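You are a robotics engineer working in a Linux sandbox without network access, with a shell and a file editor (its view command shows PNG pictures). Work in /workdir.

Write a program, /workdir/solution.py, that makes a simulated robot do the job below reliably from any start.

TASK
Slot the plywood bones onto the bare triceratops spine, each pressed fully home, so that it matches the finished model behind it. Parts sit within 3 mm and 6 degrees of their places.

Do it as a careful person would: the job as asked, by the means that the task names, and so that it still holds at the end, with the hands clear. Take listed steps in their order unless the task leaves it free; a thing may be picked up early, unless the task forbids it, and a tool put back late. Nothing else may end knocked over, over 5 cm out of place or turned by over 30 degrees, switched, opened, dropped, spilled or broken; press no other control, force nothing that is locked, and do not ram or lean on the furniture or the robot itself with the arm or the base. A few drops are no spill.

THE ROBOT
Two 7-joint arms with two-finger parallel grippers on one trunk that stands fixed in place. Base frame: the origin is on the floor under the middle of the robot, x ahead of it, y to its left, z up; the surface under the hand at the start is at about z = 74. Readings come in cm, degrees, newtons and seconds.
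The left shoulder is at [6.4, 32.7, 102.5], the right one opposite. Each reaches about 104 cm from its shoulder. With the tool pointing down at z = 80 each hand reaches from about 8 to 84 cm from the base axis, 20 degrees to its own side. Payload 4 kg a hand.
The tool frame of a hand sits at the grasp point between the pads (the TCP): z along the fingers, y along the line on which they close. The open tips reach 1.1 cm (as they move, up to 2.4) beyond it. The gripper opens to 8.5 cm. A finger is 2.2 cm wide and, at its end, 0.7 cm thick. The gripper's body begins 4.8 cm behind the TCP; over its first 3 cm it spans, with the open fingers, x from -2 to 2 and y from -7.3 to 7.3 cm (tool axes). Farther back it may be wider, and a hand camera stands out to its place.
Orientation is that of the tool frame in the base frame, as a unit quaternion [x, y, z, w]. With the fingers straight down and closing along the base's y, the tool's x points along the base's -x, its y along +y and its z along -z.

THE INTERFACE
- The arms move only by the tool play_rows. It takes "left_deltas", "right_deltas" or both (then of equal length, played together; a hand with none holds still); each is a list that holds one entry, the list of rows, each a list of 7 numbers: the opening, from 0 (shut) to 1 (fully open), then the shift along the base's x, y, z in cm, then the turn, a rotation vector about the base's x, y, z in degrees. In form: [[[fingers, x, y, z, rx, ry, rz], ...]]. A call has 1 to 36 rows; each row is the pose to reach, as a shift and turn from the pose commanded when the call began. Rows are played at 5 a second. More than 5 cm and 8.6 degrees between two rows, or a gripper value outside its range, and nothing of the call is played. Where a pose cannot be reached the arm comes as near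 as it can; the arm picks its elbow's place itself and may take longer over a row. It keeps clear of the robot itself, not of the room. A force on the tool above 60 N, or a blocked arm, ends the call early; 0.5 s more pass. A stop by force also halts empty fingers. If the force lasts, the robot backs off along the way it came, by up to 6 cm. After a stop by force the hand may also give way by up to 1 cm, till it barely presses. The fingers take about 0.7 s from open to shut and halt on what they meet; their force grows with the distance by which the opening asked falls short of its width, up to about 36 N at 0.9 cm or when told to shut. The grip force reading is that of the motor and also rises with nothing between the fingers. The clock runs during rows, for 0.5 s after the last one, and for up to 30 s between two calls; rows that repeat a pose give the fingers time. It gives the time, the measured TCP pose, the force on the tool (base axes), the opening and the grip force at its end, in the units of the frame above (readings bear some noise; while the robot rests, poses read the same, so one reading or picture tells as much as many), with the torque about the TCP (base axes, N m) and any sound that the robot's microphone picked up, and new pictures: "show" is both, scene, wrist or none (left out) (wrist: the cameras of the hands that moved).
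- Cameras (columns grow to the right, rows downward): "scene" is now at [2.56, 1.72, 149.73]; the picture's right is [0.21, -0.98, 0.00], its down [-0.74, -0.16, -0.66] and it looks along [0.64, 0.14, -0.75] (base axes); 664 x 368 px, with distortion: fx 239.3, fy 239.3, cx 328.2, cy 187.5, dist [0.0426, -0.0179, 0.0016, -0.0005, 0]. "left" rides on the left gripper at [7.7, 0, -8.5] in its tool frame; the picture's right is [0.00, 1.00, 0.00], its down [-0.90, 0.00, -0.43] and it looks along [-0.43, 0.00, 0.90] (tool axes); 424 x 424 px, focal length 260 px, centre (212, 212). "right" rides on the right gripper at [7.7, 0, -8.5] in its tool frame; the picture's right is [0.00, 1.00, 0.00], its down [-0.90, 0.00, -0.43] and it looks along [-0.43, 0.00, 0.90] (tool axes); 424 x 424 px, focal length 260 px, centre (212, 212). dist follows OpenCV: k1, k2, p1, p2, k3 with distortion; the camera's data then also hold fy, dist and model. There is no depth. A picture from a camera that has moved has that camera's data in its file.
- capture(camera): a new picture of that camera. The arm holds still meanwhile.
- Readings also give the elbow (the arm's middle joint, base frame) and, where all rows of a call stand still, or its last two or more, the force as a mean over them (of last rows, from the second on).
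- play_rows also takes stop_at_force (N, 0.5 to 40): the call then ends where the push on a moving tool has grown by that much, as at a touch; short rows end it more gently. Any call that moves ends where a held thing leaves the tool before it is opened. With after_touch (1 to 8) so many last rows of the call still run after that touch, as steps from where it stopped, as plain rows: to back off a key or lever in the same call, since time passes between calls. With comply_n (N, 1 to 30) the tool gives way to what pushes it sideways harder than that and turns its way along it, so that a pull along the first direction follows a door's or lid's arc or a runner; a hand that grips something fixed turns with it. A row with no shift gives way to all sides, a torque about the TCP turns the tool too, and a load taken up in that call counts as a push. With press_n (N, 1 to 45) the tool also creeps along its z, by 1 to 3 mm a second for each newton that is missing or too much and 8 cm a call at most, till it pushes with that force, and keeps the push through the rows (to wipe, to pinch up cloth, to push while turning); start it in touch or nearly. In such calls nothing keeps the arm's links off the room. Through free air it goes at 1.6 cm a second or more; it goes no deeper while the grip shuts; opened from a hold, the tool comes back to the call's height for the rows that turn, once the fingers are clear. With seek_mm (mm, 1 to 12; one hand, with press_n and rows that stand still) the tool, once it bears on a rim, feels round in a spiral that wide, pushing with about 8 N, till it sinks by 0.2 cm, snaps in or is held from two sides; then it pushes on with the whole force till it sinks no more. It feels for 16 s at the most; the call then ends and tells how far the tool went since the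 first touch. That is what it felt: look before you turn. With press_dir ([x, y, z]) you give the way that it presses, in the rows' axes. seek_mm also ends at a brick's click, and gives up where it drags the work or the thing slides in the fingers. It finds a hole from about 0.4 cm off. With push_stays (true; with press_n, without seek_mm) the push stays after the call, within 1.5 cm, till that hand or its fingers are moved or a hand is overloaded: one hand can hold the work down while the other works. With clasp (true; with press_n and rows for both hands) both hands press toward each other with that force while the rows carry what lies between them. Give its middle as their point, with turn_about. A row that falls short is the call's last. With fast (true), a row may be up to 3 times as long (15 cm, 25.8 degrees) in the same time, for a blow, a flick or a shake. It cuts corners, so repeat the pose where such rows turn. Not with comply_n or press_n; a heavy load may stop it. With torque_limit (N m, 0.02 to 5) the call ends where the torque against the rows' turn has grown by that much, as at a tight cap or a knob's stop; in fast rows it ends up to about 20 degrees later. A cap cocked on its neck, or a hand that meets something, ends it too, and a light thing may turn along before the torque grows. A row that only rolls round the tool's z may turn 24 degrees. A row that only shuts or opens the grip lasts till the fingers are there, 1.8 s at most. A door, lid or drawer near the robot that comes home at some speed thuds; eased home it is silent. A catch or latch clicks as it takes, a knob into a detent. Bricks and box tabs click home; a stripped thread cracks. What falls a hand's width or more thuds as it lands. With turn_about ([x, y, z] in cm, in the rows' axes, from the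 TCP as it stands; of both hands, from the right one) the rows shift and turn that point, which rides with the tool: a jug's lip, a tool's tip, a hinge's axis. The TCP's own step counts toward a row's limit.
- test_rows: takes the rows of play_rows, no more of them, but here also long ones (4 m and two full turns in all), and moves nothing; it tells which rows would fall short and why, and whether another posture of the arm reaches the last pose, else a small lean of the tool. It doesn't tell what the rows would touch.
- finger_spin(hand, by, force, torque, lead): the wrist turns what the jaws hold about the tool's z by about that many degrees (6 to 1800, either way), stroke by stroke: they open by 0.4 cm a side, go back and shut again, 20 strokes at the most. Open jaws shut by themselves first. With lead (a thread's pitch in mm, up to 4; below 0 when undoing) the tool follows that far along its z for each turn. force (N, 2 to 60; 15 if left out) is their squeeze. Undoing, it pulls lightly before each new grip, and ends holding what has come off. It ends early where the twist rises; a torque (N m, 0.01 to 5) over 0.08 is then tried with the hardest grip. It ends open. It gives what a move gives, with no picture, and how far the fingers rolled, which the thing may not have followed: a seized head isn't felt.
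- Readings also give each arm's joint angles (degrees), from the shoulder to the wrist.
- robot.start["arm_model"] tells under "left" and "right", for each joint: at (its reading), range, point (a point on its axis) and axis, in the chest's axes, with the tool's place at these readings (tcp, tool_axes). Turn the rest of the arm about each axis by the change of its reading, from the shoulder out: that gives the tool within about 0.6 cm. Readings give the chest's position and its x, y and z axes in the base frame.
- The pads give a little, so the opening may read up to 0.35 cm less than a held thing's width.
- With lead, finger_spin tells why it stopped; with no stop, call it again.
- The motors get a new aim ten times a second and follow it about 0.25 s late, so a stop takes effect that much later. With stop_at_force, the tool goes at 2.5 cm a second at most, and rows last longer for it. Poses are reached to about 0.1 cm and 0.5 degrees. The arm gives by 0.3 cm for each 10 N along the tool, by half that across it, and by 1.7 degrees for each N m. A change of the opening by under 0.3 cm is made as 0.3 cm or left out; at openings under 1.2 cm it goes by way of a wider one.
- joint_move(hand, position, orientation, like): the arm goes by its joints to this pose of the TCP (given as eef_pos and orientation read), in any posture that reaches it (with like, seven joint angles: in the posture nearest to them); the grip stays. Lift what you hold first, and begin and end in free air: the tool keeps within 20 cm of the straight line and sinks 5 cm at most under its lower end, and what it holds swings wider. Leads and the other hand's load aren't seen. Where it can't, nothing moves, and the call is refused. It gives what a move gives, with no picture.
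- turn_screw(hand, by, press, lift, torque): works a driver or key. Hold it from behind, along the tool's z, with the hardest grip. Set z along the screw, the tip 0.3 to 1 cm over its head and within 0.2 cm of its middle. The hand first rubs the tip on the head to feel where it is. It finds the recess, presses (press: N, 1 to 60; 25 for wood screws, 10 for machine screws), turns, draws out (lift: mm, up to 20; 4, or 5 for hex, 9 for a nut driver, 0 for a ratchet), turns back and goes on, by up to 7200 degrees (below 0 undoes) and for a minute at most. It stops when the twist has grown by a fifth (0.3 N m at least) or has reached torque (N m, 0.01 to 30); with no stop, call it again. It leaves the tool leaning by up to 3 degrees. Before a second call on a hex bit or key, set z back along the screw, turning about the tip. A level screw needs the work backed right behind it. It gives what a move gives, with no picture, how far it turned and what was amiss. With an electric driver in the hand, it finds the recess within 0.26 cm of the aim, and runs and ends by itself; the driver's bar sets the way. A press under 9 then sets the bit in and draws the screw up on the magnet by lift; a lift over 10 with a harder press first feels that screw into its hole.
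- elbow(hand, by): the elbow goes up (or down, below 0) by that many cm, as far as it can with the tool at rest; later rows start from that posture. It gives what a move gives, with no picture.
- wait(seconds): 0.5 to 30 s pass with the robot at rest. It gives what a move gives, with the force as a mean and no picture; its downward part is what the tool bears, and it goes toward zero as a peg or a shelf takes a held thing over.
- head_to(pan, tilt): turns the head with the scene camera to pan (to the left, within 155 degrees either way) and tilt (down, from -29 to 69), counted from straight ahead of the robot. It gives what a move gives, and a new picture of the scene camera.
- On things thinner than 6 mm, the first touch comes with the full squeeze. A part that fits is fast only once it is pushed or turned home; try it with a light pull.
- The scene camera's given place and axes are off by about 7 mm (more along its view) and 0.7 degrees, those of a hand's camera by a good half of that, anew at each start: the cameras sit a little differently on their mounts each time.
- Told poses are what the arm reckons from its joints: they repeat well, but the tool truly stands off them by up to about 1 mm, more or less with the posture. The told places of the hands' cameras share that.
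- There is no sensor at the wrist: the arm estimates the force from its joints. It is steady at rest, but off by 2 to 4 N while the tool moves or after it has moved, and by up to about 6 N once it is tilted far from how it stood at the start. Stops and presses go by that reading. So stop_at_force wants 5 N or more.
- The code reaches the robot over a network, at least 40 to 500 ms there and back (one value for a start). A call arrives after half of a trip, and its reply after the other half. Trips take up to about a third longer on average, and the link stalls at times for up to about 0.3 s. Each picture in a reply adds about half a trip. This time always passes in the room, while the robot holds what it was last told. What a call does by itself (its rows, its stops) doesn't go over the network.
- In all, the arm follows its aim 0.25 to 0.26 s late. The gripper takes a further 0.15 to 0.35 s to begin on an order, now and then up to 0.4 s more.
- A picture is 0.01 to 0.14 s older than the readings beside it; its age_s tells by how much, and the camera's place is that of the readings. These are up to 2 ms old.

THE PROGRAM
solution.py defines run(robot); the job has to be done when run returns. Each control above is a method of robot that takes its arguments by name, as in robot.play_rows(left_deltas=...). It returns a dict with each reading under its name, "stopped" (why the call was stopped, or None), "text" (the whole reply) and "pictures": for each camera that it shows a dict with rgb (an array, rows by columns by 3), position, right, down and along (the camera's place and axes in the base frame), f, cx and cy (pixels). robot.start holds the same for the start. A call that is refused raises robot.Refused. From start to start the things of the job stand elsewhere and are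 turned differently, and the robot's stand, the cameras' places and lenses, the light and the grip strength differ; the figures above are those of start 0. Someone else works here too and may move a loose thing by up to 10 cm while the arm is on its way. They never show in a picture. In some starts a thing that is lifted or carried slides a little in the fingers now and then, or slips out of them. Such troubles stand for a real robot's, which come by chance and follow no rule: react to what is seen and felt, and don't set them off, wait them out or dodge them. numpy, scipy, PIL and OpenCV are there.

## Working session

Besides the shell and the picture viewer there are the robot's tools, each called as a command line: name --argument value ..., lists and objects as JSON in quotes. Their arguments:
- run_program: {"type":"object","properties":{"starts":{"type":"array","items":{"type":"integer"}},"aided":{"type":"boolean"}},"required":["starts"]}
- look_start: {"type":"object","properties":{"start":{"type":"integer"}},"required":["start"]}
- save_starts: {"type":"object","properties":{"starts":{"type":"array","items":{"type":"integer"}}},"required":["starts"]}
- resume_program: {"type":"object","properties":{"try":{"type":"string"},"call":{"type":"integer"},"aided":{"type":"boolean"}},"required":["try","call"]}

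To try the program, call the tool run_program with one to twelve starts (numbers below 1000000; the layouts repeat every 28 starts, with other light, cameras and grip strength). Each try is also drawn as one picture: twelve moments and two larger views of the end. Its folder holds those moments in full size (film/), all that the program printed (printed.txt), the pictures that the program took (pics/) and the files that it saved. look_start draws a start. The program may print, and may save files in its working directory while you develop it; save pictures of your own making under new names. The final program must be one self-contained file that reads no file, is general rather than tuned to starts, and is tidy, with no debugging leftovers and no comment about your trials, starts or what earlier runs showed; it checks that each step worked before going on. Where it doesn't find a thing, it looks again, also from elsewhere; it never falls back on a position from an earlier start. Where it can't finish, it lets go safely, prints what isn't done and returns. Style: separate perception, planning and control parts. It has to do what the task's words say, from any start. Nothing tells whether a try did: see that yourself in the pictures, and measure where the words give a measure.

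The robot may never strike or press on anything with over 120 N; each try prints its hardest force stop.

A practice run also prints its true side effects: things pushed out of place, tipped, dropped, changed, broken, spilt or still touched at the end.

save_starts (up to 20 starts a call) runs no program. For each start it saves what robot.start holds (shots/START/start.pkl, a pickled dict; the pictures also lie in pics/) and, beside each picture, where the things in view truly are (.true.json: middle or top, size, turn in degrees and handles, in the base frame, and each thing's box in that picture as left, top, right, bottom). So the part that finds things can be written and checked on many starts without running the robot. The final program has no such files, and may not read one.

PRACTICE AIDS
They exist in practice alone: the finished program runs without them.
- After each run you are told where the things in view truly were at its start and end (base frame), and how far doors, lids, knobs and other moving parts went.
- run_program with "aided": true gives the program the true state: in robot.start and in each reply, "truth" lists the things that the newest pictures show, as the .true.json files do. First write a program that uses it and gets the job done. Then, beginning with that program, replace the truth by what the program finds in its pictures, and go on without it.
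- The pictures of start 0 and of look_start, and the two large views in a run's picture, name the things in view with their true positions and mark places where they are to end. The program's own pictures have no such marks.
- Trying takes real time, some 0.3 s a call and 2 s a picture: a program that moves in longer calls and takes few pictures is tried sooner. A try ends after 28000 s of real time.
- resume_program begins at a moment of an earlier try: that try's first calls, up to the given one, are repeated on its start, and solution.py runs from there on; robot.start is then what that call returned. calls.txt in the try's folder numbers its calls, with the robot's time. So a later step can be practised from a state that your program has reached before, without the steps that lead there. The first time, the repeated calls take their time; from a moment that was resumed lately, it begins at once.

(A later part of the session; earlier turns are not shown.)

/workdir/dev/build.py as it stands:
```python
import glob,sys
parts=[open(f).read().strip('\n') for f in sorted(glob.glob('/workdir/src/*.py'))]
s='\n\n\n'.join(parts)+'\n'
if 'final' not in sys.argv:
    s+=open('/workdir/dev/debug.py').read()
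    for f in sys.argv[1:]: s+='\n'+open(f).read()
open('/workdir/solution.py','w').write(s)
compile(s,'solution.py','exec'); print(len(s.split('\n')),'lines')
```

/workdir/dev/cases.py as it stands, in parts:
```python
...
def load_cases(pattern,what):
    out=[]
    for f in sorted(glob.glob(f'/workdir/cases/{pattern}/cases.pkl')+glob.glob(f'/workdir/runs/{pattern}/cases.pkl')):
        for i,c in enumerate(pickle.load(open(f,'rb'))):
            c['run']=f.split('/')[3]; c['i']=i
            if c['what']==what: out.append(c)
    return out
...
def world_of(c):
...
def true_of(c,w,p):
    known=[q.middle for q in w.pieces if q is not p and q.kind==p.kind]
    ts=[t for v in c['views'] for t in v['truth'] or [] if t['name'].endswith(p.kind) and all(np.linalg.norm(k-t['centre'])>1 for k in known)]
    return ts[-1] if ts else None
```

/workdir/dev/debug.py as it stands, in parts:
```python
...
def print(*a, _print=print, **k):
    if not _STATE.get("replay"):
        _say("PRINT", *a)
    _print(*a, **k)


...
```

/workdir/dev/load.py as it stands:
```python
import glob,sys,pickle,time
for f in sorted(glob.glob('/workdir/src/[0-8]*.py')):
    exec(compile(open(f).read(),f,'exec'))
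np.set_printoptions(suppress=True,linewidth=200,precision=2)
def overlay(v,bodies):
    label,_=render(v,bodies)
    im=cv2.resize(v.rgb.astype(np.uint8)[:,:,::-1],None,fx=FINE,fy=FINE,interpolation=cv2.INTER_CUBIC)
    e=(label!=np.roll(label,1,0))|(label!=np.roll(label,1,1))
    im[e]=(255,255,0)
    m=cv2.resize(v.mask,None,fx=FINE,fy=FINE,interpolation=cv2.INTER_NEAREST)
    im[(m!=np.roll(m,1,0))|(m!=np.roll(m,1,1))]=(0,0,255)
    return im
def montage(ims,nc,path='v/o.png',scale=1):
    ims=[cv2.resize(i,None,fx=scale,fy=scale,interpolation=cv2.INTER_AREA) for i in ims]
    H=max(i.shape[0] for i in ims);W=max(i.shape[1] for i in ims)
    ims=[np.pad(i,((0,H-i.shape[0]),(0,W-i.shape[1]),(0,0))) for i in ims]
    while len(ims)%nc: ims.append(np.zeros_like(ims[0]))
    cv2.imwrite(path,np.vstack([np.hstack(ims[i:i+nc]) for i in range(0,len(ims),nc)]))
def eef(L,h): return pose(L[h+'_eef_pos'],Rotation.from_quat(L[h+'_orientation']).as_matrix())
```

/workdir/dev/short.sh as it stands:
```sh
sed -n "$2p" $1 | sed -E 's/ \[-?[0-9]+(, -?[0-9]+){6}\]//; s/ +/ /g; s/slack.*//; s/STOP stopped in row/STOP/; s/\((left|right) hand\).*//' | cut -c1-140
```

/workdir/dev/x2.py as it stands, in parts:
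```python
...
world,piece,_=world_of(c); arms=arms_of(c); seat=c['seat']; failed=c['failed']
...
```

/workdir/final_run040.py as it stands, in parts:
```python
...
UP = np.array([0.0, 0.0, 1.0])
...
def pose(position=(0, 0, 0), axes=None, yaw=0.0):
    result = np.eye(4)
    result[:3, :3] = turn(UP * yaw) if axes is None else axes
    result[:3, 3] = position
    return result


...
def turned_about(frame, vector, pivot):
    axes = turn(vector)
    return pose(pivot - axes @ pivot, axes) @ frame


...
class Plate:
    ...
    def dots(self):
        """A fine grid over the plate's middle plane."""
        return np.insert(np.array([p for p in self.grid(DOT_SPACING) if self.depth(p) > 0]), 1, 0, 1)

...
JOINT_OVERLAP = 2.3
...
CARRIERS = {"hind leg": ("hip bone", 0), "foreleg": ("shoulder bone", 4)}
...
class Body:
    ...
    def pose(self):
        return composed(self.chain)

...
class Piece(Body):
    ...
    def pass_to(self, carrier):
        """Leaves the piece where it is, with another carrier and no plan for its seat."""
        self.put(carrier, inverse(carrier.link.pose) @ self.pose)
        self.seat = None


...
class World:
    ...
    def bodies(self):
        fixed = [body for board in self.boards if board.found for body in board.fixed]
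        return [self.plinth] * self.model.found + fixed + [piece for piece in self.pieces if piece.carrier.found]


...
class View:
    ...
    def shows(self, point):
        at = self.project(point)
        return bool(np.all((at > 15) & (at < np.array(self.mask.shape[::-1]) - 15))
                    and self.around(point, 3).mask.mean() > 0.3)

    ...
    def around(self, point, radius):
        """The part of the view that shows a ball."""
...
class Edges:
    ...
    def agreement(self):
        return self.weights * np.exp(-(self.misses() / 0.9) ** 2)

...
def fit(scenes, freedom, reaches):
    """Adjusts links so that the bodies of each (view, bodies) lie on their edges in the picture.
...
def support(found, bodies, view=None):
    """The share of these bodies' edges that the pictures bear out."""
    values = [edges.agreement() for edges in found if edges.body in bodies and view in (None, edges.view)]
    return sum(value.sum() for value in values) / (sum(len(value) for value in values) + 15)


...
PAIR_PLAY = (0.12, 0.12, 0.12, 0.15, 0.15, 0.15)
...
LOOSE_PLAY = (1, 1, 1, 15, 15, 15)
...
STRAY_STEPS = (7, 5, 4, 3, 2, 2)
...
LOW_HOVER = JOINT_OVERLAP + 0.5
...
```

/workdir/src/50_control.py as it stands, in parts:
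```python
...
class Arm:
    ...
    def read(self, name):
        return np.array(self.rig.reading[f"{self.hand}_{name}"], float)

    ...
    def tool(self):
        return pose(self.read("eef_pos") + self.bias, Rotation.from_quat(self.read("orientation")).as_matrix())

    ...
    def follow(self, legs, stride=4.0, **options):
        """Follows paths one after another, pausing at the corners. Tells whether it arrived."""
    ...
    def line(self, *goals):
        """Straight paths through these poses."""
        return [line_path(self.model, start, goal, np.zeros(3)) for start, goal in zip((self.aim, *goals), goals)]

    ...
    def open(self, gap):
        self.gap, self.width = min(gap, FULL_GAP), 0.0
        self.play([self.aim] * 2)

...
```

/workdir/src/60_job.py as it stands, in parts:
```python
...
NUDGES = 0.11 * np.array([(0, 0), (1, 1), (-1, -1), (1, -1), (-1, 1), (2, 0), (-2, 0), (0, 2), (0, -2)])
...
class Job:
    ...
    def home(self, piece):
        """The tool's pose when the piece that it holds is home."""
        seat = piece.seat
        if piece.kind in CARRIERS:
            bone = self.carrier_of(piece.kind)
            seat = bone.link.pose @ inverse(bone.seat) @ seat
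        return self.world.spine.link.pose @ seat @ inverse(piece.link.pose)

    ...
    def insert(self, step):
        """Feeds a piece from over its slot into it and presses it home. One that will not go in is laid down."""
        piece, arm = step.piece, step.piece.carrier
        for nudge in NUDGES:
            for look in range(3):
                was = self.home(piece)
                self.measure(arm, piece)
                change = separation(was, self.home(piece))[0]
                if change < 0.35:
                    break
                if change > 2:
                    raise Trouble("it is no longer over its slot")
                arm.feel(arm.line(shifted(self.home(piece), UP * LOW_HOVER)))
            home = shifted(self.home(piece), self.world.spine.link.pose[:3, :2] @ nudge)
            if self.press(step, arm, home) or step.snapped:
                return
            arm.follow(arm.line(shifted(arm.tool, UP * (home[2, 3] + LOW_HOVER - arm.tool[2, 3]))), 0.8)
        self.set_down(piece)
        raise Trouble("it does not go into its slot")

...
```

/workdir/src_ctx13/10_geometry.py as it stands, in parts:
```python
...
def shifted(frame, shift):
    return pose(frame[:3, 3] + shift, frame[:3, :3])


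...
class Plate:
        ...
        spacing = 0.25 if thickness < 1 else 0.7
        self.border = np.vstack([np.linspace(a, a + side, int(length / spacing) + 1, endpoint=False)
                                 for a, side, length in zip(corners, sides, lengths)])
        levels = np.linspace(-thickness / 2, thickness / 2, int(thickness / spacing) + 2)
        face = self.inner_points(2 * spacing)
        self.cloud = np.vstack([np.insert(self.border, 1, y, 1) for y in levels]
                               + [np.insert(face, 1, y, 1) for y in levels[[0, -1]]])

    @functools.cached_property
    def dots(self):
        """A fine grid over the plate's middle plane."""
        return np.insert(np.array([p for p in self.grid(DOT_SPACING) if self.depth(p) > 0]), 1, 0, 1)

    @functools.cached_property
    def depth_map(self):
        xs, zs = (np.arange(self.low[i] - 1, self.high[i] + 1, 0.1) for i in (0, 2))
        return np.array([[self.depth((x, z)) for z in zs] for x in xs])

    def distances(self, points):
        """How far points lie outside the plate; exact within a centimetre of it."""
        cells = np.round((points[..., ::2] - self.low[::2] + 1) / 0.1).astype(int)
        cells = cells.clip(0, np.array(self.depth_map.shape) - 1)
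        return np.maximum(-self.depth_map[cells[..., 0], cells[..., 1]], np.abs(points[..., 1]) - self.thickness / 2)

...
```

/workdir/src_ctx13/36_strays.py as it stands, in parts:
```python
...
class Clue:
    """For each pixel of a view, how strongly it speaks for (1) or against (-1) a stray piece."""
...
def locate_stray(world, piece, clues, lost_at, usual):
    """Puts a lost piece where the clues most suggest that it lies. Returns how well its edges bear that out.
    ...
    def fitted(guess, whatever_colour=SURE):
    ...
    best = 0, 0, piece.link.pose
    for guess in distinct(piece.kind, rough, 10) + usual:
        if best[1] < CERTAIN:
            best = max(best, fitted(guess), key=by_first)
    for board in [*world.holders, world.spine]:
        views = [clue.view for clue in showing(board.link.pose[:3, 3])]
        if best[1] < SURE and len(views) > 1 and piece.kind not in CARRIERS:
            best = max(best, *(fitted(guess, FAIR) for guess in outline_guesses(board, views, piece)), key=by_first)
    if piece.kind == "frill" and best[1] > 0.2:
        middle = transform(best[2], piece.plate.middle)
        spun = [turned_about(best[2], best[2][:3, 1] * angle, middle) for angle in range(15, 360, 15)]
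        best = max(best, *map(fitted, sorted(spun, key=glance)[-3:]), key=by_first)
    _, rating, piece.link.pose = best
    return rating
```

```bash
cd /workdir && cat > dev/f2.py <<'EOF'
exec(open('/workdir/dev/cases.py').read())
def face_about(plate):
    centre=plate.dots.mean(0)
    return turned_about(np.eye(4),180*np.linalg.svd(plate.dots-centre,full_matrices=False)[2][0],centre)
cs=[c for c in load_cases('*','stray') if c['pieces'][c['index']][0] in CARRIERS and c['rating']>0.2]
print(len(cs),flush=True)
def one(i):
    c=cs[i]
    w,p,views=world_of(c)
    t=true_of(c,w,p)
    out=f"{c['run']} #{c['n']} {p.kind} r {c['rating']:.2f} true tilt {t and t.get('tilt')}"
    g0=p.link.pose.copy()
    for g in (g0,g0@face_about(p.plate)):
        p.link.pose=g
        vs=[v for v in views if v.shows(p.middle)][-6:]
        seen=[(v.around(p.middle,8),w.bodies()+[p]) for v in vs]
        found=fit(seen,{p.link:LOOSE_PLAY,**{v.slack:PAIR_PLAY for v,_ in seen}},STRAY_STEPS)
        r=support(found,[p]); amount=sum(e.agreement().sum() for e in found if e.body is p)
        for v,_ in seen: v.slack.pose=np.eye(4)
        out+=f" | {r:.2f} {r*amount:5.0f} tilt {np.degrees(np.arccos(p.pose[2,2])):.0f} err {np.linalg.norm(p.middle-t['centre']) if t else -1:.2f}"
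    return out
with Pool(2) as P:
    for o in P.imap(one,range(len(cs))): print(o,flush=True)
EOF
time python3 dev/f2.py
```

```text
120
011_start41 #87 hind leg r 0.68 true tilt 0 | 0.68   177 tilt 0 err 0.07 | 0.50   101 tilt 30 err 1.02
018_start123 #183 foreleg r 0.77 true tilt 0 | 0.76   314 tilt 0 err 0.12 | 0.48   125 tilt 23 err 0.18
012_start57 #180 hind leg r 0.85 true tilt 90 | 0.85   523 tilt 90 err 0.20 | 0.32    69 tilt 89 err 0.92
012_start57 #197 hind leg r 0.83 true tilt 90 | 0.83   512 tilt 90 err 0.10 | 0.31    70 tilt 90 err 1.04
012_start57 #249 foreleg r 0.86 true tilt 90 | 0.86   488 tilt 91 err 0.14 | 0.40    93 tilt 90 err 0.17
012_start57 #306 foreleg r 0.65 true tilt 89 | 0.65   363 tilt 90 err 0.13 | 0.42   149 tilt 111 err 0.16
012_start57 #324 foreleg r 0.82 true tilt 108 | 0.82   469 tilt 108 err 0.15 | 0.36    86 tilt 107 err 0.18
012_start59 #141 foreleg r 0.83 true tilt 90 | 0.84   574 tilt 89 err 0.16 | 0.35    98 tilt 90 err 0.15
012_start59 #158 foreleg r 0.56 true tilt 98 | 0.57   209 tilt 100 err 0.62 | 0.46   131 tilt 79 err 0.29
012_start59 #210 foreleg r 0.62 true tilt 0 | 0.60   142 tilt 0 err 0.16 | 0.54   113 tilt 24 err 0.29
012_start60 #212 foreleg r 0.61 true tilt 89 | 0.62   236 tilt 90 err 0.08 | 0.46   126 tilt 111 err 0.19
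012_start62 #482 hind leg r 0.74 true tilt 90 | 0.74   462 tilt 90 err 0.19 | 0.25    48 tilt 89 err 1.21
012_start63 #150 hind leg r 0.70 true tilt 0 | 0.69   261 tilt 1 err 0.27 | 0.46   120 tilt 27 err 0.71
012_start65 #148 hind leg r 0.57 true tilt 2 | 0.57   130 tilt 2 err 0.05 | 0.35    50 tilt 28 err 0.97
012_start67 #98 hind leg r 0.78 true tilt 90 | 0.78   476 tilt 90 err 0.16 | 0.28    54 tilt 91 err 1.11
012_start67 #158 hind leg r 0.78 true tilt 90 | 0.78   545 tilt 90 err 0.16 | 0.26    51 tilt 91 err 1.15
012_start67 #175 hind leg r 0.77 true tilt 90 | 0.77   492 tilt 90 err 0.12 | 0.27    51 tilt 91 err 1.09
012_start67 #234 foreleg r 0.63 true tilt 62 | 0.62   233 tilt 63 err 0.09 | 0.40   100 tilt 85 err 0.07
012_start67 #285 foreleg r 0.61 true tilt 89 | 0.61   249 tilt 89 err 0.18 | 0.45   127 tilt 111 err 0.14
012_start67 #303 foreleg r 0.60 true tilt 89 | 0.61   264 tilt 89 err 0.17 | 0.39   103 tilt 112 err 0.14
012_start68 #239 hind leg r 0.62 true tilt 2 | 0.61    87 tilt 3 err 0.10 | 0.32    31 tilt 26 err 1.34
012_start68 #243 hind leg r 0.68 true tilt 2 | 0.67   289 tilt 2 err 0.09 | 0.41   117 tilt 28 err 1.09
012_start68 #292 hind leg r 0.68 true tilt 0 | 0.68   367 tilt 1 err 0.12 | 0.35   113 tilt 30 err 1.13
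012_start73 #187 hind leg r 0.64 true tilt 0 | 0.64   273 tilt 1 err 0.10 | 0.29    67 tilt 32 err 1.16
012_start74 #214 hind leg r 0.61 true tilt 2 | 0.57    78 tilt 2 err 0.10 | 0.39    37 tilt 24 err 1.56
012_start74 #220 hind leg r 0.64 true tilt 2 | 0.64   286 tilt 3 err 0.11 | 0.42   124 tilt 27 err 0.94
012_start74 #274 foreleg r 0.83 true tilt 103 | 0.83   482 tilt 102 err 0.14 | 0.32    72 tilt 101 err 0.13
013_start77 #84 hind leg r 0.78 true tilt 90 | 0.78   594 tilt 90 err 0.20 | 0.24    56 tilt 91 err 0.94
013_start77 #160 foreleg r 0.82 true tilt 90 | 0.82   448 tilt 89 err 0.22 | 0.34    72 tilt 90 err 0.25
013_start78 #84 hind leg r 0.59 true tilt 79 | 0.60   260 tilt 79 err 0.10 | 0.34    90 tilt 102 err 1.56
013_start78 #101 hind leg r 0.78 true tilt 109 | 0.78   389 tilt 109 err 0.09 | 0.31    58 tilt 106 err 1.02
013_start78 #118 hind leg r 0.85 true tilt 90 | 0.85   524 tilt 90 err 0.09 | 0.30    65 tilt 88 err 1.02
013_start79 #98 hind leg r 0.57 true tilt 25 | 0.57   210 tilt 25 err 0.08 | 0.31    61 tilt 39 err 1.05
013_start79 #153 hind leg r 0.83 true tilt 90 | 0.83   562 tilt 90 err 0.15 | 0.28    58 tilt 90 err 1.00
013_start79 #171 hind leg r 0.82 true tilt 90 | 0.83   526 tilt 90 err 0.13 | 0.32    70 tilt 90 err 1.09
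013_start79 #246 foreleg r 0.60 true tilt 89 | 0.60   243 tilt 89 err 0.16 | 0.40   111 tilt 112 err 0.15
013_start80 #129 hind leg r 0.83 true tilt 90 | 0.84   458 tilt 91 err 0.14 | 0.28    43 tilt 89 err 1.07
013_start80 #135 hind leg r 0.84 true tilt 90 | 0.83   825 tilt 90 err 0.16 | 0.29    85 tilt 90 err 1.05
013_start81 #85 hind leg r 0.84 true tilt 90 | 0.84   556 tilt 90 err 0.17 | 0.29    54 tilt 90 err 1.10
013_start81 #195 foreleg r 0.86 true tilt 90 | 0.87   587 tilt 90 err 0.18 | 0.37    98 tilt 90 err 0.18
013_start82 #183 foreleg r 0.85 true tilt 90 | 0.86   487 tilt 91 err 0.13 | 0.38    85 tilt 90 err 0.11
013_start84 #161 foreleg r 0.83 true tilt 90 | 0.83   427 tilt 90 err 0.11 | 0.38    89 tilt 89 err 0.14
013_start85 #188 foreleg r 0.85 true tilt 90 | 0.85   539 tilt 90 err 0.11 | 0.36    94 tilt 90 err 0.09
014_start76 #85 hind leg r 0.87 true tilt 90 | 0.87   514 tilt 90 err 0.07 | 0.30    65 tilt 89 err 1.17
014_start76 #187 foreleg r 0.73 true tilt 103 | 0.75   376 tilt 103 err 0.17 | 0.34    80 tilt 103 err 0.15
014_start86 #117 hind leg r 0.87 true tilt 90 | 0.87   523 tilt 90 err 0.12 | 0.32    69 tilt 89 err 1.11
014_start86 #194 foreleg r 0.83 true tilt 102 | 0.84   463 tilt 101 err 0.11 | 0.35    84 tilt 99 err 0.11
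014_start87 #152 foreleg r 0.72 true tilt 72 | 0.72   323 tilt 73 err 0.13 | 0.54   169 tilt 94 err 0.11
014_start89 #139 hind leg r 0.85 true tilt 70 | 0.84   494 tilt 70 err 0.38 | 0.32    66 tilt 74 err 1.42
014_start90 #89 hind leg r 0.58 true tilt 22 | 0.57   214 tilt 21 err 0.01 | 0.21    30 tilt 42 err 1.09
014_start91 #153 foreleg r 0.82 true tilt 90 | 0.82   478 tilt 90 err 0.03 | 0.37    92 tilt 90 err 0.02
014_start92 #121 hind leg r 0.69 true tilt 90 | 0.69   359 tilt 90 err 0.11 | 0.32    61 tilt 91 err 1.04
014_start93 #199 foreleg r 0.63 true tilt 65 | 0.64   312 tilt 64 err 0.11 | 0.37    99 tilt 86 err 0.11
014_start95 #167 hind leg r 0.61 true tilt 88 | 0.61   282 tilt 88 err 0.07 | 0.33    81 tilt 118 err 1.14
014_start95 #244 foreleg r 0.39 true tilt 72 | 0.71   418 tilt 72 err 0.21 | 0.47   180 tilt 94 err 0.21
014_start95 #249 foreleg r 0.71 true tilt 72 | 0.71   554 tilt 72 err 0.08 | 0.41   185 tilt 94 err 0.11
014_start95 #268 foreleg r 0.70 true tilt 72 | 0.70   227 tilt 73 err 0.14 | 0.49   106 tilt 95 err 0.15
016_start109 #251 hind leg r 0.60 true tilt 0 | 0.60   225 tilt 0 err 0.13 | 0.33    71 tilt 30 err 1.10
017_start109 #86 hind leg r 0.69 true tilt 0 | 0.69   316 tilt 0 err 0.12 | 0.44   139 tilt 30 err 0.95
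017_start116 #170 foreleg r 0.73 true tilt 0 | 0.72   217 tilt 1 err 0.05 | 0.54   129 tilt 22 err 0.07
017_start117 #155 foreleg r 0.73 true tilt 0 | 0.74   313 tilt 0 err 0.10 | 0.45   117 tilt 23 err 0.13
018_start123 #183 foreleg r 0.77 true tilt 0 | 0.76   314 tilt 0 err 0.12 | 0.48   125 tilt 23 err 0.18
019_start126 #129 hind leg r 0.68 true tilt 1 | 0.69   274 tilt 1 err 0.12 | 0.44   121 tilt 29 err 1.00
019_start126 #191 foreleg r 0.87 true tilt 90 | 0.87   533 tilt 90 err 0.21 | 0.36    82 tilt 89 err 0.24
019_start127 #140 foreleg r 0.86 true tilt 90 | 0.86   459 tilt 91 err 0.13 | 0.36    84 tilt 89 err 0.12
019_start128 #119 hind leg r 0.75 true tilt 1 | 0.75   322 tilt 1 err 0.20 | 0.52   174 tilt 33 err 1.30
019_start128 #179 foreleg r 0.81 true tilt 90 | 0.82   532 tilt 90 err 0.23 | 0.36    91 tilt 90 err 0.27
022_start109 #107 hind leg r 0.73 true tilt 0 | 0.73   295 tilt 0 err 0.12 | 0.55   173 tilt 28 err 0.87
022_start114 #124 hind leg r 0.67 true tilt 0 | 0.67   282 tilt 0 err 0.11 | 0.45   137 tilt 32 err 1.22
022_start116 #161 foreleg r 0.28 true tilt 0 | 0.29    32 tilt 75 err 7.89 | 0.14     7 tilt 68 err 8.74
022_start116 #165 foreleg r 0.77 true tilt 0 | 0.77   434 tilt 1 err 0.21 | 0.51   189 tilt 21 err 0.19
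022_start117 #383 hind leg r 0.86 true tilt 90 | 0.85   541 tilt 90 err 0.10 | 0.31    66 tilt 91 err 1.11
022_start128 #150 foreleg r 0.76 true tilt 1 | 0.76   311 tilt 1 err 0.20 | 0.50   130 tilt 22 err 0.19
022_start128 #167 foreleg r 0.82 true tilt 90 | 0.82   488 tilt 90 err 0.15 | 0.33    82 tilt 90 err 0.17
026_start167 #193 foreleg r 0.69 true tilt 0 | 0.70   210 tilt 1 err 0.17 | 0.54   131 tilt 25 err 0.13
026_start167 #230 foreleg r 0.70 true tilt 0 | 0.70   211 tilt 1 err 0.17 | 0.56   141 tilt 25 err 0.20
026_start167 #267 foreleg r 0.69 true tilt 0 | 0.68   201 tilt 1 err 0.14 | 0.54   132 tilt 24 err 0.19
026_start167 #304 foreleg r 0.69 true tilt 0 | 0.68   204 tilt 1 err 0.14 | 0.54   134 tilt 24 err 0.17
026_start167 #342 foreleg r 0.67 true tilt 0 | 0.68   201 tilt 1 err 0.15 | 0.53   126 tilt 24 err 0.20
026_start167 #379 foreleg r 0.69 true tilt 0 | 0.68   199 tilt 1 err 0.14 | 0.52   122 tilt 25 err 0.17
026_start167 #418 foreleg r 0.70 true tilt 0 | 0.70   212 tilt 1 err 0.17 | 0.56   145 tilt 25 err 0.21
026_start167 #456 foreleg r 0.70 true tilt 0 | 0.72   227 tilt 1 err 0.14 | 0.55   140 tilt 25 err 0.20
026_start167 #561 foreleg r 0.67 true tilt 0 | 0.67   190 tilt 0 err 0.16 | 0.50   115 tilt 24 err 0.11
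034_start167 #139 foreleg r 0.81 true tilt 64 | 0.81   425 tilt 64 err 0.25 | 0.41   105 tilt 67 err 0.28
039_start187 #21 foreleg r 0.29 true tilt 63 | 0.29    52 tilt 88 err 2.41 | 0.26    50 tilt 77 err 2.54
039_start187 #27 foreleg r 0.73 true tilt 63 | 0.73   477 tilt 89 err 9.23 | 0.51   235 tilt 112 err 9.23
039_start187 #85 foreleg r 0.39 true tilt 63 | 0.41   118 tilt 112 err 1.02 | 0.31    65 tilt 88 err 0.72
039_start187 #91 foreleg r 0.71 true tilt 63 | 0.71   661 tilt 63 err 0.10 | 0.47   277 tilt 85 err 0.11
039_start187 #108 foreleg r 0.78 true tilt 73 | 0.77   449 tilt 73 err 0.18 | 0.41   127 tilt 73 err 0.16
039_start187 #124 foreleg r 0.79 true tilt 90 | 0.80   391 tilt 91 err 0.18 | 0.40    99 tilt 90 err 0.16
042_start223 #146 hind leg r 0.83 true tilt 90 | 0.82   551 tilt 90 err 0.02 | 0.28    54 tilt 91 err 1.11
042_start223 #198 hind leg r 0.70 true tilt 104 | 0.69   367 tilt 104 err 0.07 | 0.29    59 tilt 103 err 1.14
042_start223 #275 hind leg r 0.61 true tilt 1 | 0.61   219 tilt 0 err 0.08 | 0.35    84 tilt 29 err 0.94
042_start223 #321 hind leg r 0.62 true tilt 1 | 0.62   219 tilt 1 err 0.13 | 0.33    73 tilt 29 err 0.94
042_start223 #365 hind leg r 0.61 true tilt 0 | 0.61   216 tilt 1 err 0.15 | 0.35    84 tilt 30 err 0.92
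042_start223 #412 hind leg r 0.61 true tilt 0 | 0.61   221 tilt 1 err 0.13 | 0.35    82 tilt 29 err 0.90
042_start223 #456 hind leg r 0.62 true tilt 0 | 0.62   229 tilt 1 err 0.09 | 0.36    87 tilt 30 err 1.00
042_start223 #503 hind leg r 0.62 true tilt 0 | 0.62   222 tilt 1 err 0.08 | 0.34    78 tilt 29 err 1.02
042_start223 #550 hind leg r 0.63 true tilt 1 | 0.63   233 tilt 1 err 0.15 | 0.35    79 tilt 30 err 1.00
042_start223 #610 foreleg r 0.84 true tilt 90 | 0.85   358 tilt 90 err 0.15 | 0.32    47 tilt 91 err 0.06
042_start223 #667 foreleg r 0.64 true tilt 89 | 0.63   288 tilt 89 err 0.03 | 0.48   153 tilt 111 err 0.06
042_start223 #807 hind leg r 0.62 true tilt 2 | 0.62   214 tilt 3 err 0.08 | 0.34    78 tilt 28 err 1.01
042_start225 #107 hind leg r 0.59 true tilt 88 | 0.59   257 tilt 88 err 0.14 | 0.29    62 tilt 119 err 1.26
042_start226 #168 foreleg r 0.85 true tilt 90 | 0.85   508 tilt 90 err 0.11 | 0.37    86 tilt 90 err 0.16
042_start227 #141 hind leg r 0.65 true tilt 24 | 0.64   275 tilt 24 err 0.10 | 0.40   113 tilt 45 err 0.98
042_start227 #208 foreleg r 0.85 true tilt 77 | 0.86   549 tilt 77 err 0.13 | 0.41   116 tilt 74 err 0.16
042_start227 #273 foreleg r 0.89 true tilt 90 | 0.88   489 tilt 89 err 0.14 | 0.38    88 tilt 90 err 0.14
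042_start228 #159 foreleg r 0.86 true tilt 90 | 0.86   481 tilt 90 err 0.13 | 0.38    91 tilt 90 err 0.14
042_start228 #178 foreleg r 0.87 true tilt 90 | 0.87   489 tilt 91 err 0.11 | 0.38    88 tilt 90 err 0.11
042_start229 #112 hind leg r 0.51 true tilt 0 | 0.51   159 tilt 0 err 0.07 | 0.31    60 tilt 30 err 1.08
043_start231 #257 foreleg r 0.66 true tilt 72 | 0.67   349 tilt 73 err 0.30 | 0.43   135 tilt 94 err 0.31
043_start231 #275 foreleg r 0.85 true tilt 90 | 0.84   497 tilt 90 err 0.24 | 0.36    85 tilt 90 err 0.23
043_start233 #182 hind leg r 0.53 true tilt 73 | 0.53   228 tilt 72 err 0.08 | 0.27    59 tilt 105 err 1.04
043_start233 #217 hind leg r 0.73 true tilt 108 | 0.73   376 tilt 108 err 0.11 | 0.22    33 tilt 103 err 1.09
046_start235 #127 hind leg r 0.82 true tilt 90 | 0.83   494 tilt 90 err 0.08 | 0.32    73 tilt 91 err 1.16
046_start236 #110 hind leg r 0.62 true tilt 19 | 0.62   241 tilt 19 err 0.07 | 0.35    85 tilt 35 err 1.02
046_start236 #175 foreleg r 0.86 true tilt 90 | 0.87   448 tilt 90 err 0.12 | 0.38    79 tilt 90 err 0.06
046_start236 #228 foreleg r 0.47 true tilt 63 | 0.47   141 tilt 85 err 0.10 | 0.68   320 tilt 64 err 0.07
046_start236 #323 foreleg r 0.65 true tilt 98 | 0.66   293 tilt 98 err 0.09 | 0.36    89 tilt 76 err 0.11
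046_start236 #340 foreleg r 0.85 true tilt 90 | 0.86   513 tilt 90 err 0.12 | 0.37    87 tilt 90 err 0.14
real	0m39.777s
user	1m15.866s
sys	0m1.170s
```

```bash
cd /workdir && python3 - <<'EOF'
import re
def sub(f,a,b):
    s=open(f).read(); assert s.count(a)==1,(f,a,s.count(a)); open(f,'w').write(s.replace(a,b))
sub('src/10_geometry.py','''    @functools.cached_property
    def depth_map(self):''','''    @functools.cached_property
    def face_about(self):
        """The half turn about the plate's long axis, which leaves its outline in much the same place."""
        centre = self.dots.mean(0)
        return turned_about(np.eye(4), 180 * np.linalg.svd(self.dots - centre, full_matrices=False)[2][0], centre)

    @functools.cached_property
    def depth_map(self):''')
sub('src/36_strays.py','''    if piece.kind == "frill" and best[1] > 0.2:
''','''    if piece.kind in CARRIERS and best[1] > 0.2:
        best = max(best, fitted(best[2] @ piece.plate.face_about), key=by_first)
    if piece.kind == "frill" and best[1] > 0.2:
''')
sub('src/60_job.py','''        for nudge in NUDGES:
''','''        for attempt, nudge in enumerate(NUDGES):
''')
sub('src/60_job.py','''            arm.follow(arm.line(shifted(arm.tool, UP * (home[2, 3] + LOW_HOVER - arm.tool[2, 3]))), 0.8)
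''','''            height = arm.tool[2, 3] - home[2, 3]
            arm.follow(arm.line(shifted(arm.tool, UP * (LOW_HOVER - height))), 0.8)
            if attempt > 1 and height > JOINT_OVERLAP + 0.2:
                break
''')
EOF
cat > dev/f3.py <<'EOF'
exec(open('/workdir/dev/cases.py').read())
cs=[c for c in load_cases('046_start236','stray') if c['n'] in (228,110,323)]
for c in cs:
    w,p,views=world_of(c); p.pass_to(w.nowhere)
    clues=[Clue(w,v,p) for v in views]
    r=locate_stray(w,p,clues,c['lost_at'],c['usual']); t=true_of(c,w,p)
    print(c['n'],p.kind,round(c['rating'],2),'->',round(r,2),np.degrees(np.arccos(p.pose[2,2])).round(),t['tilt'],p.middle-t['centre'])
EOF
python3 dev/f3.py; grep -n -E "PRINT|DROP|CRASH" runs/042_start223/trace.txt | head -40
```

```text
110 hind leg 0.62 -> 0.62 19.0 19 [-0.05 -0.05 -0.01]
228 foreleg 0.47 -> 0.68 64.0 63 [ 0.07 -0.02  0.01]
323 foreleg 0.65 -> 0.65 98.0 98 [-0.01 -0.06  0.05]
202:    DROP
207:PRINT shoulder bone: the piece slipped out of the left hand
355:    DROP
360:PRINT hind leg: the piece slipped out of the right hand
485:    DROP
490:PRINT hind leg: the piece slipped out of the right hand
641:PRINT hind leg: it has not snapped home
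742:PRINT hind leg: it has not snapped home
841:PRINT hind leg: it has not snapped home
943:PRINT hind leg: it has not snapped home
1042:PRINT hind leg: it has not snapped home
1144:PRINT hind leg: it has not snapped home
1246:PRINT hind leg: it has not snapped home
1349:PRINT hind leg: it has not snapped home
1385:PRINT foreleg: the fingers did not find it in its holder
1518:PRINT foreleg: the fingers did not find it in its holder
1991:PRINT done 10 CPU 454 calls 826 t 2187.1
```

```bash
cd /workdir && sh dev/short.sh runs/042_start223/trace.txt 560,750 | cut -c1-200 | grep -v -E "capture|= cpu|> observe|fit \[" | head -150
```

```text
 #221 t652 r 17r [ 44.13 -11.46 111.81] F [ 0. -1.2 0.3] gap 2.0 
 #223 t655 r 8r [ 54.93 -15.04 107.84] F [-2.6 0.5 -0.6] gap 2.0 
 > gauge_held hind leg True
 in hand [ 0.03 -0. -0.03 0.01 0.47 0.01] ERR [-0.02 -0.03 0.08] tilt 64/64
 #225 t658 r 7r [ 52.86 -7.6 104.25] F [-1.3 -0.4 -0.5] gap 2.0 
 #226 t662 r 15r [ 51.45 -2.8 101.82] F [-1. -1.3 1.3] gap 2.0 
 #227 t663 r 2r [ 51.47 -2.82 101.82] F [-0.1 -1.4 1.1] gap 0.59 
 #228 t665 l 2r [ 50.51 3.09 100.12] F [-0.5 -0.9 0.1] gap 2.0 
 #229 t668 l 15r [ 54.03 15.19 106.22] F [-0.4 -2.6 -2.3] gap 2.0 
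 #230 t673 l 17r [ 35.37 52.17 104.95] F [-0.4 -1.9 -0.9] gap 2.0 
 relay 0.3 None
 = None cpu 7.3
 > hover right hind leg
 #231 t676 r 13r [ 59.77 -6.32 100.04] F [-0.5 0.1 0.2] gap 0.59 
 > watch right hind leg
 #232 t680 l 17r [60.43 7.92 95.72] F [ 0.2 -1. -0.3] gap 8.53 
 > gauge hind leg 
 spine [65.34 1.74 73.96] 35.2 ERR [0.04 0.04] 0.2
 grip [-0.06 0.02 0.07 -0.16 -0.02 0.07] mounted [-0. -0. 0.1] [ 0.1 0.1 -0.1]
 piece off seat [-0.56 0.05 14.75 -0.37 0.14 0.24]
 #235 t688 r 21r [59.76 -6.36 88.06] F [-1.2 0.3 1. ] gap 0.59 
 > insert hind leg
 > gauge hind leg 
 spine [65.33 1.73 74.01] 35.2 ERR [0.03 0.03] 0.2
 grip [-0.15 0.02 0.05 -0.16 0.55 0.07] mounted [-0. 0.1 0.2] [ 0. 0.1 -0.1]
 piece off seat [-0.61 0.04 2.72 -0.13 0.38 -0.41]
 > press right [60.3 -6.1 85.3]
 #238 t694 r 17r [60.27 -6.06 85.79] F [-0.7 -0.5 0.8] gap 0.59 STOP 17 
 #239 t696 r 2r [60.27 -6.06 85.79] F [-3.2 -1.8 8.3] gap 0.59 
 #240 t696 r 2r [60.27 -6.06 85.79] F [-4.7 -1.8 15. ] gap 0.59 
 #241 t698 r 2r [60.27 -6.06 85.79] F [-5.5 -2.7 22.3] gap 0.59 
 #242 t699 r 2r [60.26 -6.07 85.78] F [-6.3 -2.7 28.8] gap 0.59 
 #243 t700 r 2r [60.24 -6.08 85.77] F [-5.6 -2.7 34.9] gap 0.59 
 #244 t701 r 2r [60.25 -6.08 85.69] F [-5.9 -2.3 39.9] gap 0.59 
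 #245 t702 r 2r [60.27 -6.06 85.06] F [-1.8 -0.9 36.9] gap 0.59 
 #246 t703 r 2r [60.29 -6.06 84.86] F [-3.1 -1.6 40.9] gap 0.59 
 #247 t704 r 2r [60.28 -6.03 84.31] F [-1.6 0.4 40.3] gap 0.59 
 #248 t708 r 13r [60.28 -6.04 84.31] F [-0.5 -0.8 1.3] gap 0.59 
 > release hind leg
 #249 t709 r 2r [60.34 -6.09 84.39] F [-0.2 -3.2 3. ] gap 1.49 
 > sits_home right hind leg 
 > withdraw right
 #250 t712 r 10r [60.28 -6.01 94.01] F [ 0. -0.6 -0.3] gap 1.49 
 > gauge_seated hind leg 
 seated [ 0. -0.01 0.4 0.1 0.07 -0. ]
 > plan_push right hind leg
 right cost 0.0 tip [62.07 -4.96 86.96] dir [ 0. 0. -1.] in [-0. -0. 2.5] by [0. 0. 0.]
 > poise 
 #252 t715 r 3r [62.09 -4.92 93.94] F [ 0.4 -0.9 -0.3] gap 1.49 
 #253 t717 r 2r [62.09 -4.91 93.95] F [ 0.4 -0.8 -0.2] gap 0.0 
 #254 t719 r 6r [62.07 -4.92 92.92] F [ 1.3 -0.3 0.1] gap 0.0 
 #255 t721 r 6r [62.09 -4.88 90.39] F [0.9 0.2 1.4] gap 0.0 
 = True cpu 0.0
 > press right [62.1 -5. 89.4]
 #256 t723 r 9r [62.05 -4.93 89.55] F [-0.1 -1. 2.8] gap 0.0 
 #257 t724 r 2r [62.05 -4.93 89.54] F [-2.1 -1.9 9.8] gap 0.0 
 #258 t726 r 2r [62.04 -4.94 89.53] F [-2.2 -1.4 15.9] gap 0.0 
 #259 t727 r 2r [62.04 -4.94 89.53] F [-1.9 -1.8 22.1] gap 0.0 
 #260 t728 r 2r [62.03 -4.95 89.53] F [-2.3 -1.7 27.7] gap 0.0 
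 #261 t729 r 2r [62.02 -4.95 89.52] F [-3.3 -2.9 33.9] gap 0.0 
 #262 t730 r 2r [62.01 -4.95 89.52] F [-3. -2.3 40.1] gap 0.0 
 #263 t731 r 2r [62. -4.96 89.53] F [-3.2 -2. 46.8] gap 0.0 
 #264 t732 r 2r [62. -4.97 89.53] F [-3.9 -2. 52.9] gap 0.0 
 #265 t736 r 13r [62. -4.96 89.56] F [-0.2 -0.4 3.2] gap 0.0 
 TROUBLE it has not snapped home
 TROUBLE it has not snapped home
PRINT hind leg: it has not snapped home
> recover 
 #266 t737 r 2r [62.01 -4.97 89.5 ] F [-0.1 -0.5 0.2] gap 2.0 
 > get_clear left
 > get_clear right
 #267 t740 r 9r [62. -5. 93.91] F [-0.8 -0.3 -0.3] gap 2.0 
 > untwist 
> advance hind leg
 > search hind leg
 #268 t744 l 17r [ 35.39 52.17 104.95] F [ 0.8 -1.6 -2.1] gap 8.53 
 #269 t746 r 6r [ 59.13 -6.67 108.17] F [ 1.1 -0.6 -0.6] gap 8.53 
 > locate spine 
 spine [65.37 1.71 73.98] 35.2 ERR [0.07 0.01] 0.2
 > examine hind leg 
 #271 t752 r 13r [56.37 2.03 95.23] F [ 0.1 -0.6 -1.9] gap 8.53 
 > locate spine 
 spine [65.38 1.74 74. ] 35.3 ERR [0.08 0.04] 0.3
 #273 t759 r 20r [55.02 -8.23 95.44] F [0. 0.1 0.7] gap 8.53 
 #274 t761 r 8r [ 54.72 -10.9 95.45] F [ 0.7 -0.5 -0.4] gap 8.53 
 > locate spine 
 spine [65.39 1.8 73.97] 35.1 ERR [0.09 0.1 ] 0.1
 > locate_stray hind leg 
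 stray 0.61 [61.4 -5.26 82.22] normal [-0.54 0.84 -0. ] ERR [ 0. 0.04 -0.08] tilt 0/1
 = 0.6148577228572852 cpu 12.4
 = True cpu 16.9
 = None cpu 18.8
 > pick_up hind leg
 > plan_pickup hind leg [-7.9 -3.5 2.9] 
 left cost 0.6 face w0.6 wk0.0 at [-1.07 0. 8.47] fwd [ 0.09 0. -1. ] dir [ 0.08 0.05 -1. ] in [-0.2 -0.13 2.49] out [0. 0. 0.]
 #276 t788 r 13r [ 35.28 -51.99 104.96] F [-1. 0.8 -1.2] gap 8.53 
 #277 t790 r 0rjoint_move [ 35.37 -52.03 104.99] F [-1.8 -0.4 0.1] gap 8.53 
 #278 t795 l 17r [60.27 -5.89 93.88] F [-0.9 -0.2 -2.2] gap 8.53 
 #279 t797 l 2r [60.27 -5.88 93.88] F [-1. -0.3 -2.1] gap 2.0 
 #280 t801 l 17r [60.31 -5.86 88.24] F [-0.6 -1. -0.2] gap 2.0 
 #281 t803 l 6r [60.54 -5.79 85.77] F [1.1 0.1 0.1] gap 2.0 
 #282 t804 l 2r [60.56 -5.83 85.81] F [ 1.3 -1.3 0.6] gap 0.59 
 holds hind leg left tilt 5 tool in piece [-1.07 0. 8.47] pad 7.0
 = None cpu 8.3
 > watch left hind leg
 #283 t808 r 13r [ 66.13 -21.16 98.29] F [-1.2 -1.9 -1.6] gap 8.53 
 > insert hind leg
 > gauge hind leg 
 spine [65.38 1.54 74.02] 34.8 ERR [ 0.08 -0.16] -0.2
 grip [-0.07 -0.02 0.02 0.13 -0.89 -0.04] mounted [-0.1 0.2 -0. ] [ 0. -0. -0.]
 piece off seat [ 0.02 0.01 0.49 -0.43 -1.08 -2.26]
 > press left [60.6 -6. 85.4]
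 #286 t812 l 6r [60.62 -5.87 85.81] F [-1.8 0.2 5.8] gap 0.59 
 #287 t813 l 2r [60.61 -5.89 85.8 ] F [-2.5 1.7 11.6] gap 0.59 
 #288 t814 l 2r [60.6 -5.87 85.8 ] F [-3. 1.6 17.6] gap 0.59 
 #289 t815 l 2r [60.58 -5.86 85.8 ] F [-2.8 1.3 23.3] gap 0.59 
 #290 t816 l 2r [60.58 -5.86 85.8 ] F [-3.1 1.3 29.1] gap 0.59 
 #291 t817 l 2r [60.57 -5.86 85.79] F [-3.2 1.2 34.4] gap 0.59 
 #292 t818 l 2r [60.57 -5.85 85.79] F [-2.6 0.8 38.6] gap 0.59 
 #293 t820 l 2r [60.6 -5.84 85.8 ] F [-1.3 -0.1 1.1] gap 0.59 STOP 2 
 #294 t821 l 1r [60.6 -5.84 85.8 ] F [-2.2 -1.1 1.3] gap 0.59 
 > release hind leg
 #295 t822 l 2r [60.62 -5.85 85.67] F [-1.3 -0.4 -0.9] gap 1.49 
 > sits_home left hind leg 
 > withdraw left
 #296 t825 l 9r [60.65 -5.87 93.98] F [-0.4 -0.9 -1.3] gap 1.49 
 > gauge_seated hind leg 
 seated [ 0.01 0. 0.34 -0.08 0.1 0.03]
 > plan_push left hind leg
 left cost 0.1 tip [62.12 -4.69 86.9 ] dir [ 0. 0. -1.] in [-0. -0. 2.5] by [0. 0. 0.]
 > poise 
 #298 t828 l 3r [62.16 -4.65 93.85] F [-0.2 -1.7 -1.5] gap 1.49 
 #299 t829 l 2r [62.17 -4.63 93.83] F [-0.1 -1.8 -1.5] gap 0.0 
 #300 t831 l 6r [62.15 -4.6 92.76] F [-0.8 -0.2 -1.7] gap 0.0 
 #301 t833 l 6r [62.17 -4.63 90.25] F [-0.4 -2.2 -0.7] gap 0.0 
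 = True cpu 0.0
 > press left [62.1 -4.7 89.3]
 #302 t836 l 9r [62.22 -4.64 89.51] F [ 0.7 -1. 4.3] gap 0.0 
 #303 t837 l 2r [62.22 -4.62 89.5 ] F [-0.5 -0.9 10.2] gap 0.0 
 #304 t838 l 2r [62.22 -4.62 89.49] F [-2.2 0.4 15.4] gap 0.0 
 #305 t839 l 2r [62.21 -4.61 89.49] F [-3.5 0.3 20.3] gap 0.0 
 #306 t840 l 2r [62.21 -4.6 89.48] F [-5.2 1.6 26.4] gap 0.0 
 #307 t841 l 2r [62.19 -4.59 89.46] F [-3.4 1.7 32.6] gap 0.0 
 #308 t842 l 2r [62.18 -4.59 89.45] F [-3.7 0.8 38.6] gap 0.0 
 #309 t844 l 2r [62.18 -4.58 89.45] F [-4.3 0.7 43.7] gap 0.0 
 #310 t845 l 2r [62.21 -4.54 89.5 ] F [-1.4 -0.3 3.6] gap 0.0 STOP 2 
 #311 t846 l 1r [62.21 -4.54 89.5 ] F [-1.3 -0.3 3.5] gap 0.0 
 TROUBLE it has not snapped home
 TROUBLE it has not snapped home
PRINT hind leg: it has not snapped home
```

```bash
cd /workdir && sh dev/short.sh runs/042_start223/trace.txt 1340,1560 | cut -c1-200 | grep -v -E "capture|= cpu|> observe|fit \[" | grep -E "PRINT|>|TROUBLE|STOP|stray|cost" | head -70; grep -n -E "snap" runs/042_start223/trace.txt | cut -c1-160 | tail -22
```

```text
 #587 t1520 l 2r [61.98 -4.38 89.52] F [-1.9 0.6 1.8] gap 0.0 STOP 2 
 TROUBLE it has not snapped home
 TROUBLE it has not snapped home
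PRINT hind leg: it has not snapped home
> empty_hands 
 > recover 
 > get_clear left
 > get_clear right
 > untwist 
 > straighten left
 > straighten right
> is_due foreleg False
> advance foreleg
 > take foreleg
 > untwist 
 > sight right leg holder [ 63.1 -34.3 84.8]
 > locate leg holder 
 > pinch right [ 63. -34.3 84.8]
 > withdraw right
 TROUBLE the fingers did not find it in its holder
 TROUBLE the fingers did not find it in its holder
PRINT foreleg: the fingers did not find it in its holder
> recover 
 > get_clear left
 > get_clear right
 > untwist 
> advance foreleg
 > search foreleg
 > locate leg holder 
 > examine foreleg 
 > locate spine 
 > locate spine 
 > locate_stray foreleg 
 stray 0.84 [59.88 -6.59 76.97] normal [-0.02 0.02 -1. ] ERR [-0.02 0.01 -0.13] tilt 90/90
 > pick_up foreleg
 > plan_pickup foreleg [5.1 3.5 2.9] 
 left cost 22.0 edge w2.6 wk17.6 at [ 1.11 -2.17 -0.83] fwd [-0.12 0.71 0.7 ] dir [ 0.5 0.5 -0.7] in [-1.26 -1.25 1.76] out [5.47 0. 0.55]
 > regrasp foreleg
 > hand_over foreleg [ 53.1 4.2 100. ]
 > gauge_held foreleg False
 > hover right foreleg
 > watch right foreleg
 > gauge foreleg 
 > insert foreleg
 > gauge foreleg 
 > press right [68.5 8.3 87.1]
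 > release foreleg
 > sits_home right foreleg 
 > withdraw right
 > gauge_seated foreleg 
> is_due foreleg False
> advance foreleg
 > take foreleg
 > untwist 
 > sight right leg holder [ 63.3 -26.3 84.8]
 > locate leg holder 
 > pinch right [ 63.4 -26.2 84.8]
 > withdraw right
 TROUBLE the fingers did not find it in its holder
 TROUBLE the fingers did not find it in its holder
PRINT foreleg: the fingers did not find it in its holder
> recover 
 > get_clear left
 > get_clear right
 > untwist 
 > straighten right
> advance foreleg
 > search foreleg
 > locate leg holder 
 > examine foreleg 
941:    TROUBLE it has not snapped home
942:  TROUBLE it has not snapped home
943:PRINT hind leg: it has not snapped home
1040:    TROUBLE it has not snapped home
1041:  TROUBLE it has not snapped home
1042:PRINT hind leg: it has not snapped home
1142:    TROUBLE it has not snapped home
1143:  TROUBLE it has not snapped home
1144:PRINT hind leg: it has not snapped home
1244:    TROUBLE it has not snapped home
1245:  TROUBLE it has not snapped home
1246:PRINT hind leg: it has not snapped home
1347:    TROUBLE it has not snapped home
1348:  TROUBLE it has not snapped home
1349:PRINT hind leg: it has not snapped home
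1482:      #646 t1709 r 2r [68.42  8.38 87.06] F [-2.6 -2.9 19.9] gap 0.59 [38, 63, 18, 35, -17, 72, 7]  heard: snap
1632:      #713 t1903 l 2r [72.42  2.46 86.75] F [-3.8  0.9 16.1] gap 0.59 [31, 69, 17, 22, -8, 85, -59]  heard: snap
1689:      #734 t1950 l 2r [62.2  -0.36 89.61] F [-4.   0.4 19.1] gap 0.59 [30, 55, -3, 46, 3, 79, 24]  heard: snap
1745:      #754 t1995 l 2r [64.51  1.24 89.6 ] F [-3.5  2.2 11. ] gap 0.59 [27, 58, -4, 41, 4, 82, 26]  heard: snap
1802:      #775 t2039 l 2r [66.78  2.89 89.52] F [-4.4  2.4 17.4] gap 0.59 [24, 56, -5, 44, 2, 76, 29]  heard: snap
1865:      #795 t2090 l 2r [71.87  6.48 89.05] F [-0.6 -3.  10.7] gap 0.59 [17, 58, -8, 43, 0, 71, 36]  heard: snap
1943:      #820 t2173 l 2r [60.35 -5.77 85.21] F [-3.  -1.  16.6] gap 0.59 [37, 59, 2, 46, 0, 74, -70]  heard: snap
```

```bash
cd /workdir && python3 dev/build.py final && awk 'length>124' solution.py | wc -l && grep -n -E "_say|pickle|open\(\"|truth|DROP" solution.py | head; python3 -m py_compile solution.py && python3 -m pyflakes solution.py 2>&1 | head; cp solution.py final_run047.py; rm -rf src_ctx14; cp -r src src_ctx14; wc -l solution.py
```

```text
2775 lines
0
python3.13: No module named pyflakes
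2774 solution.py
```

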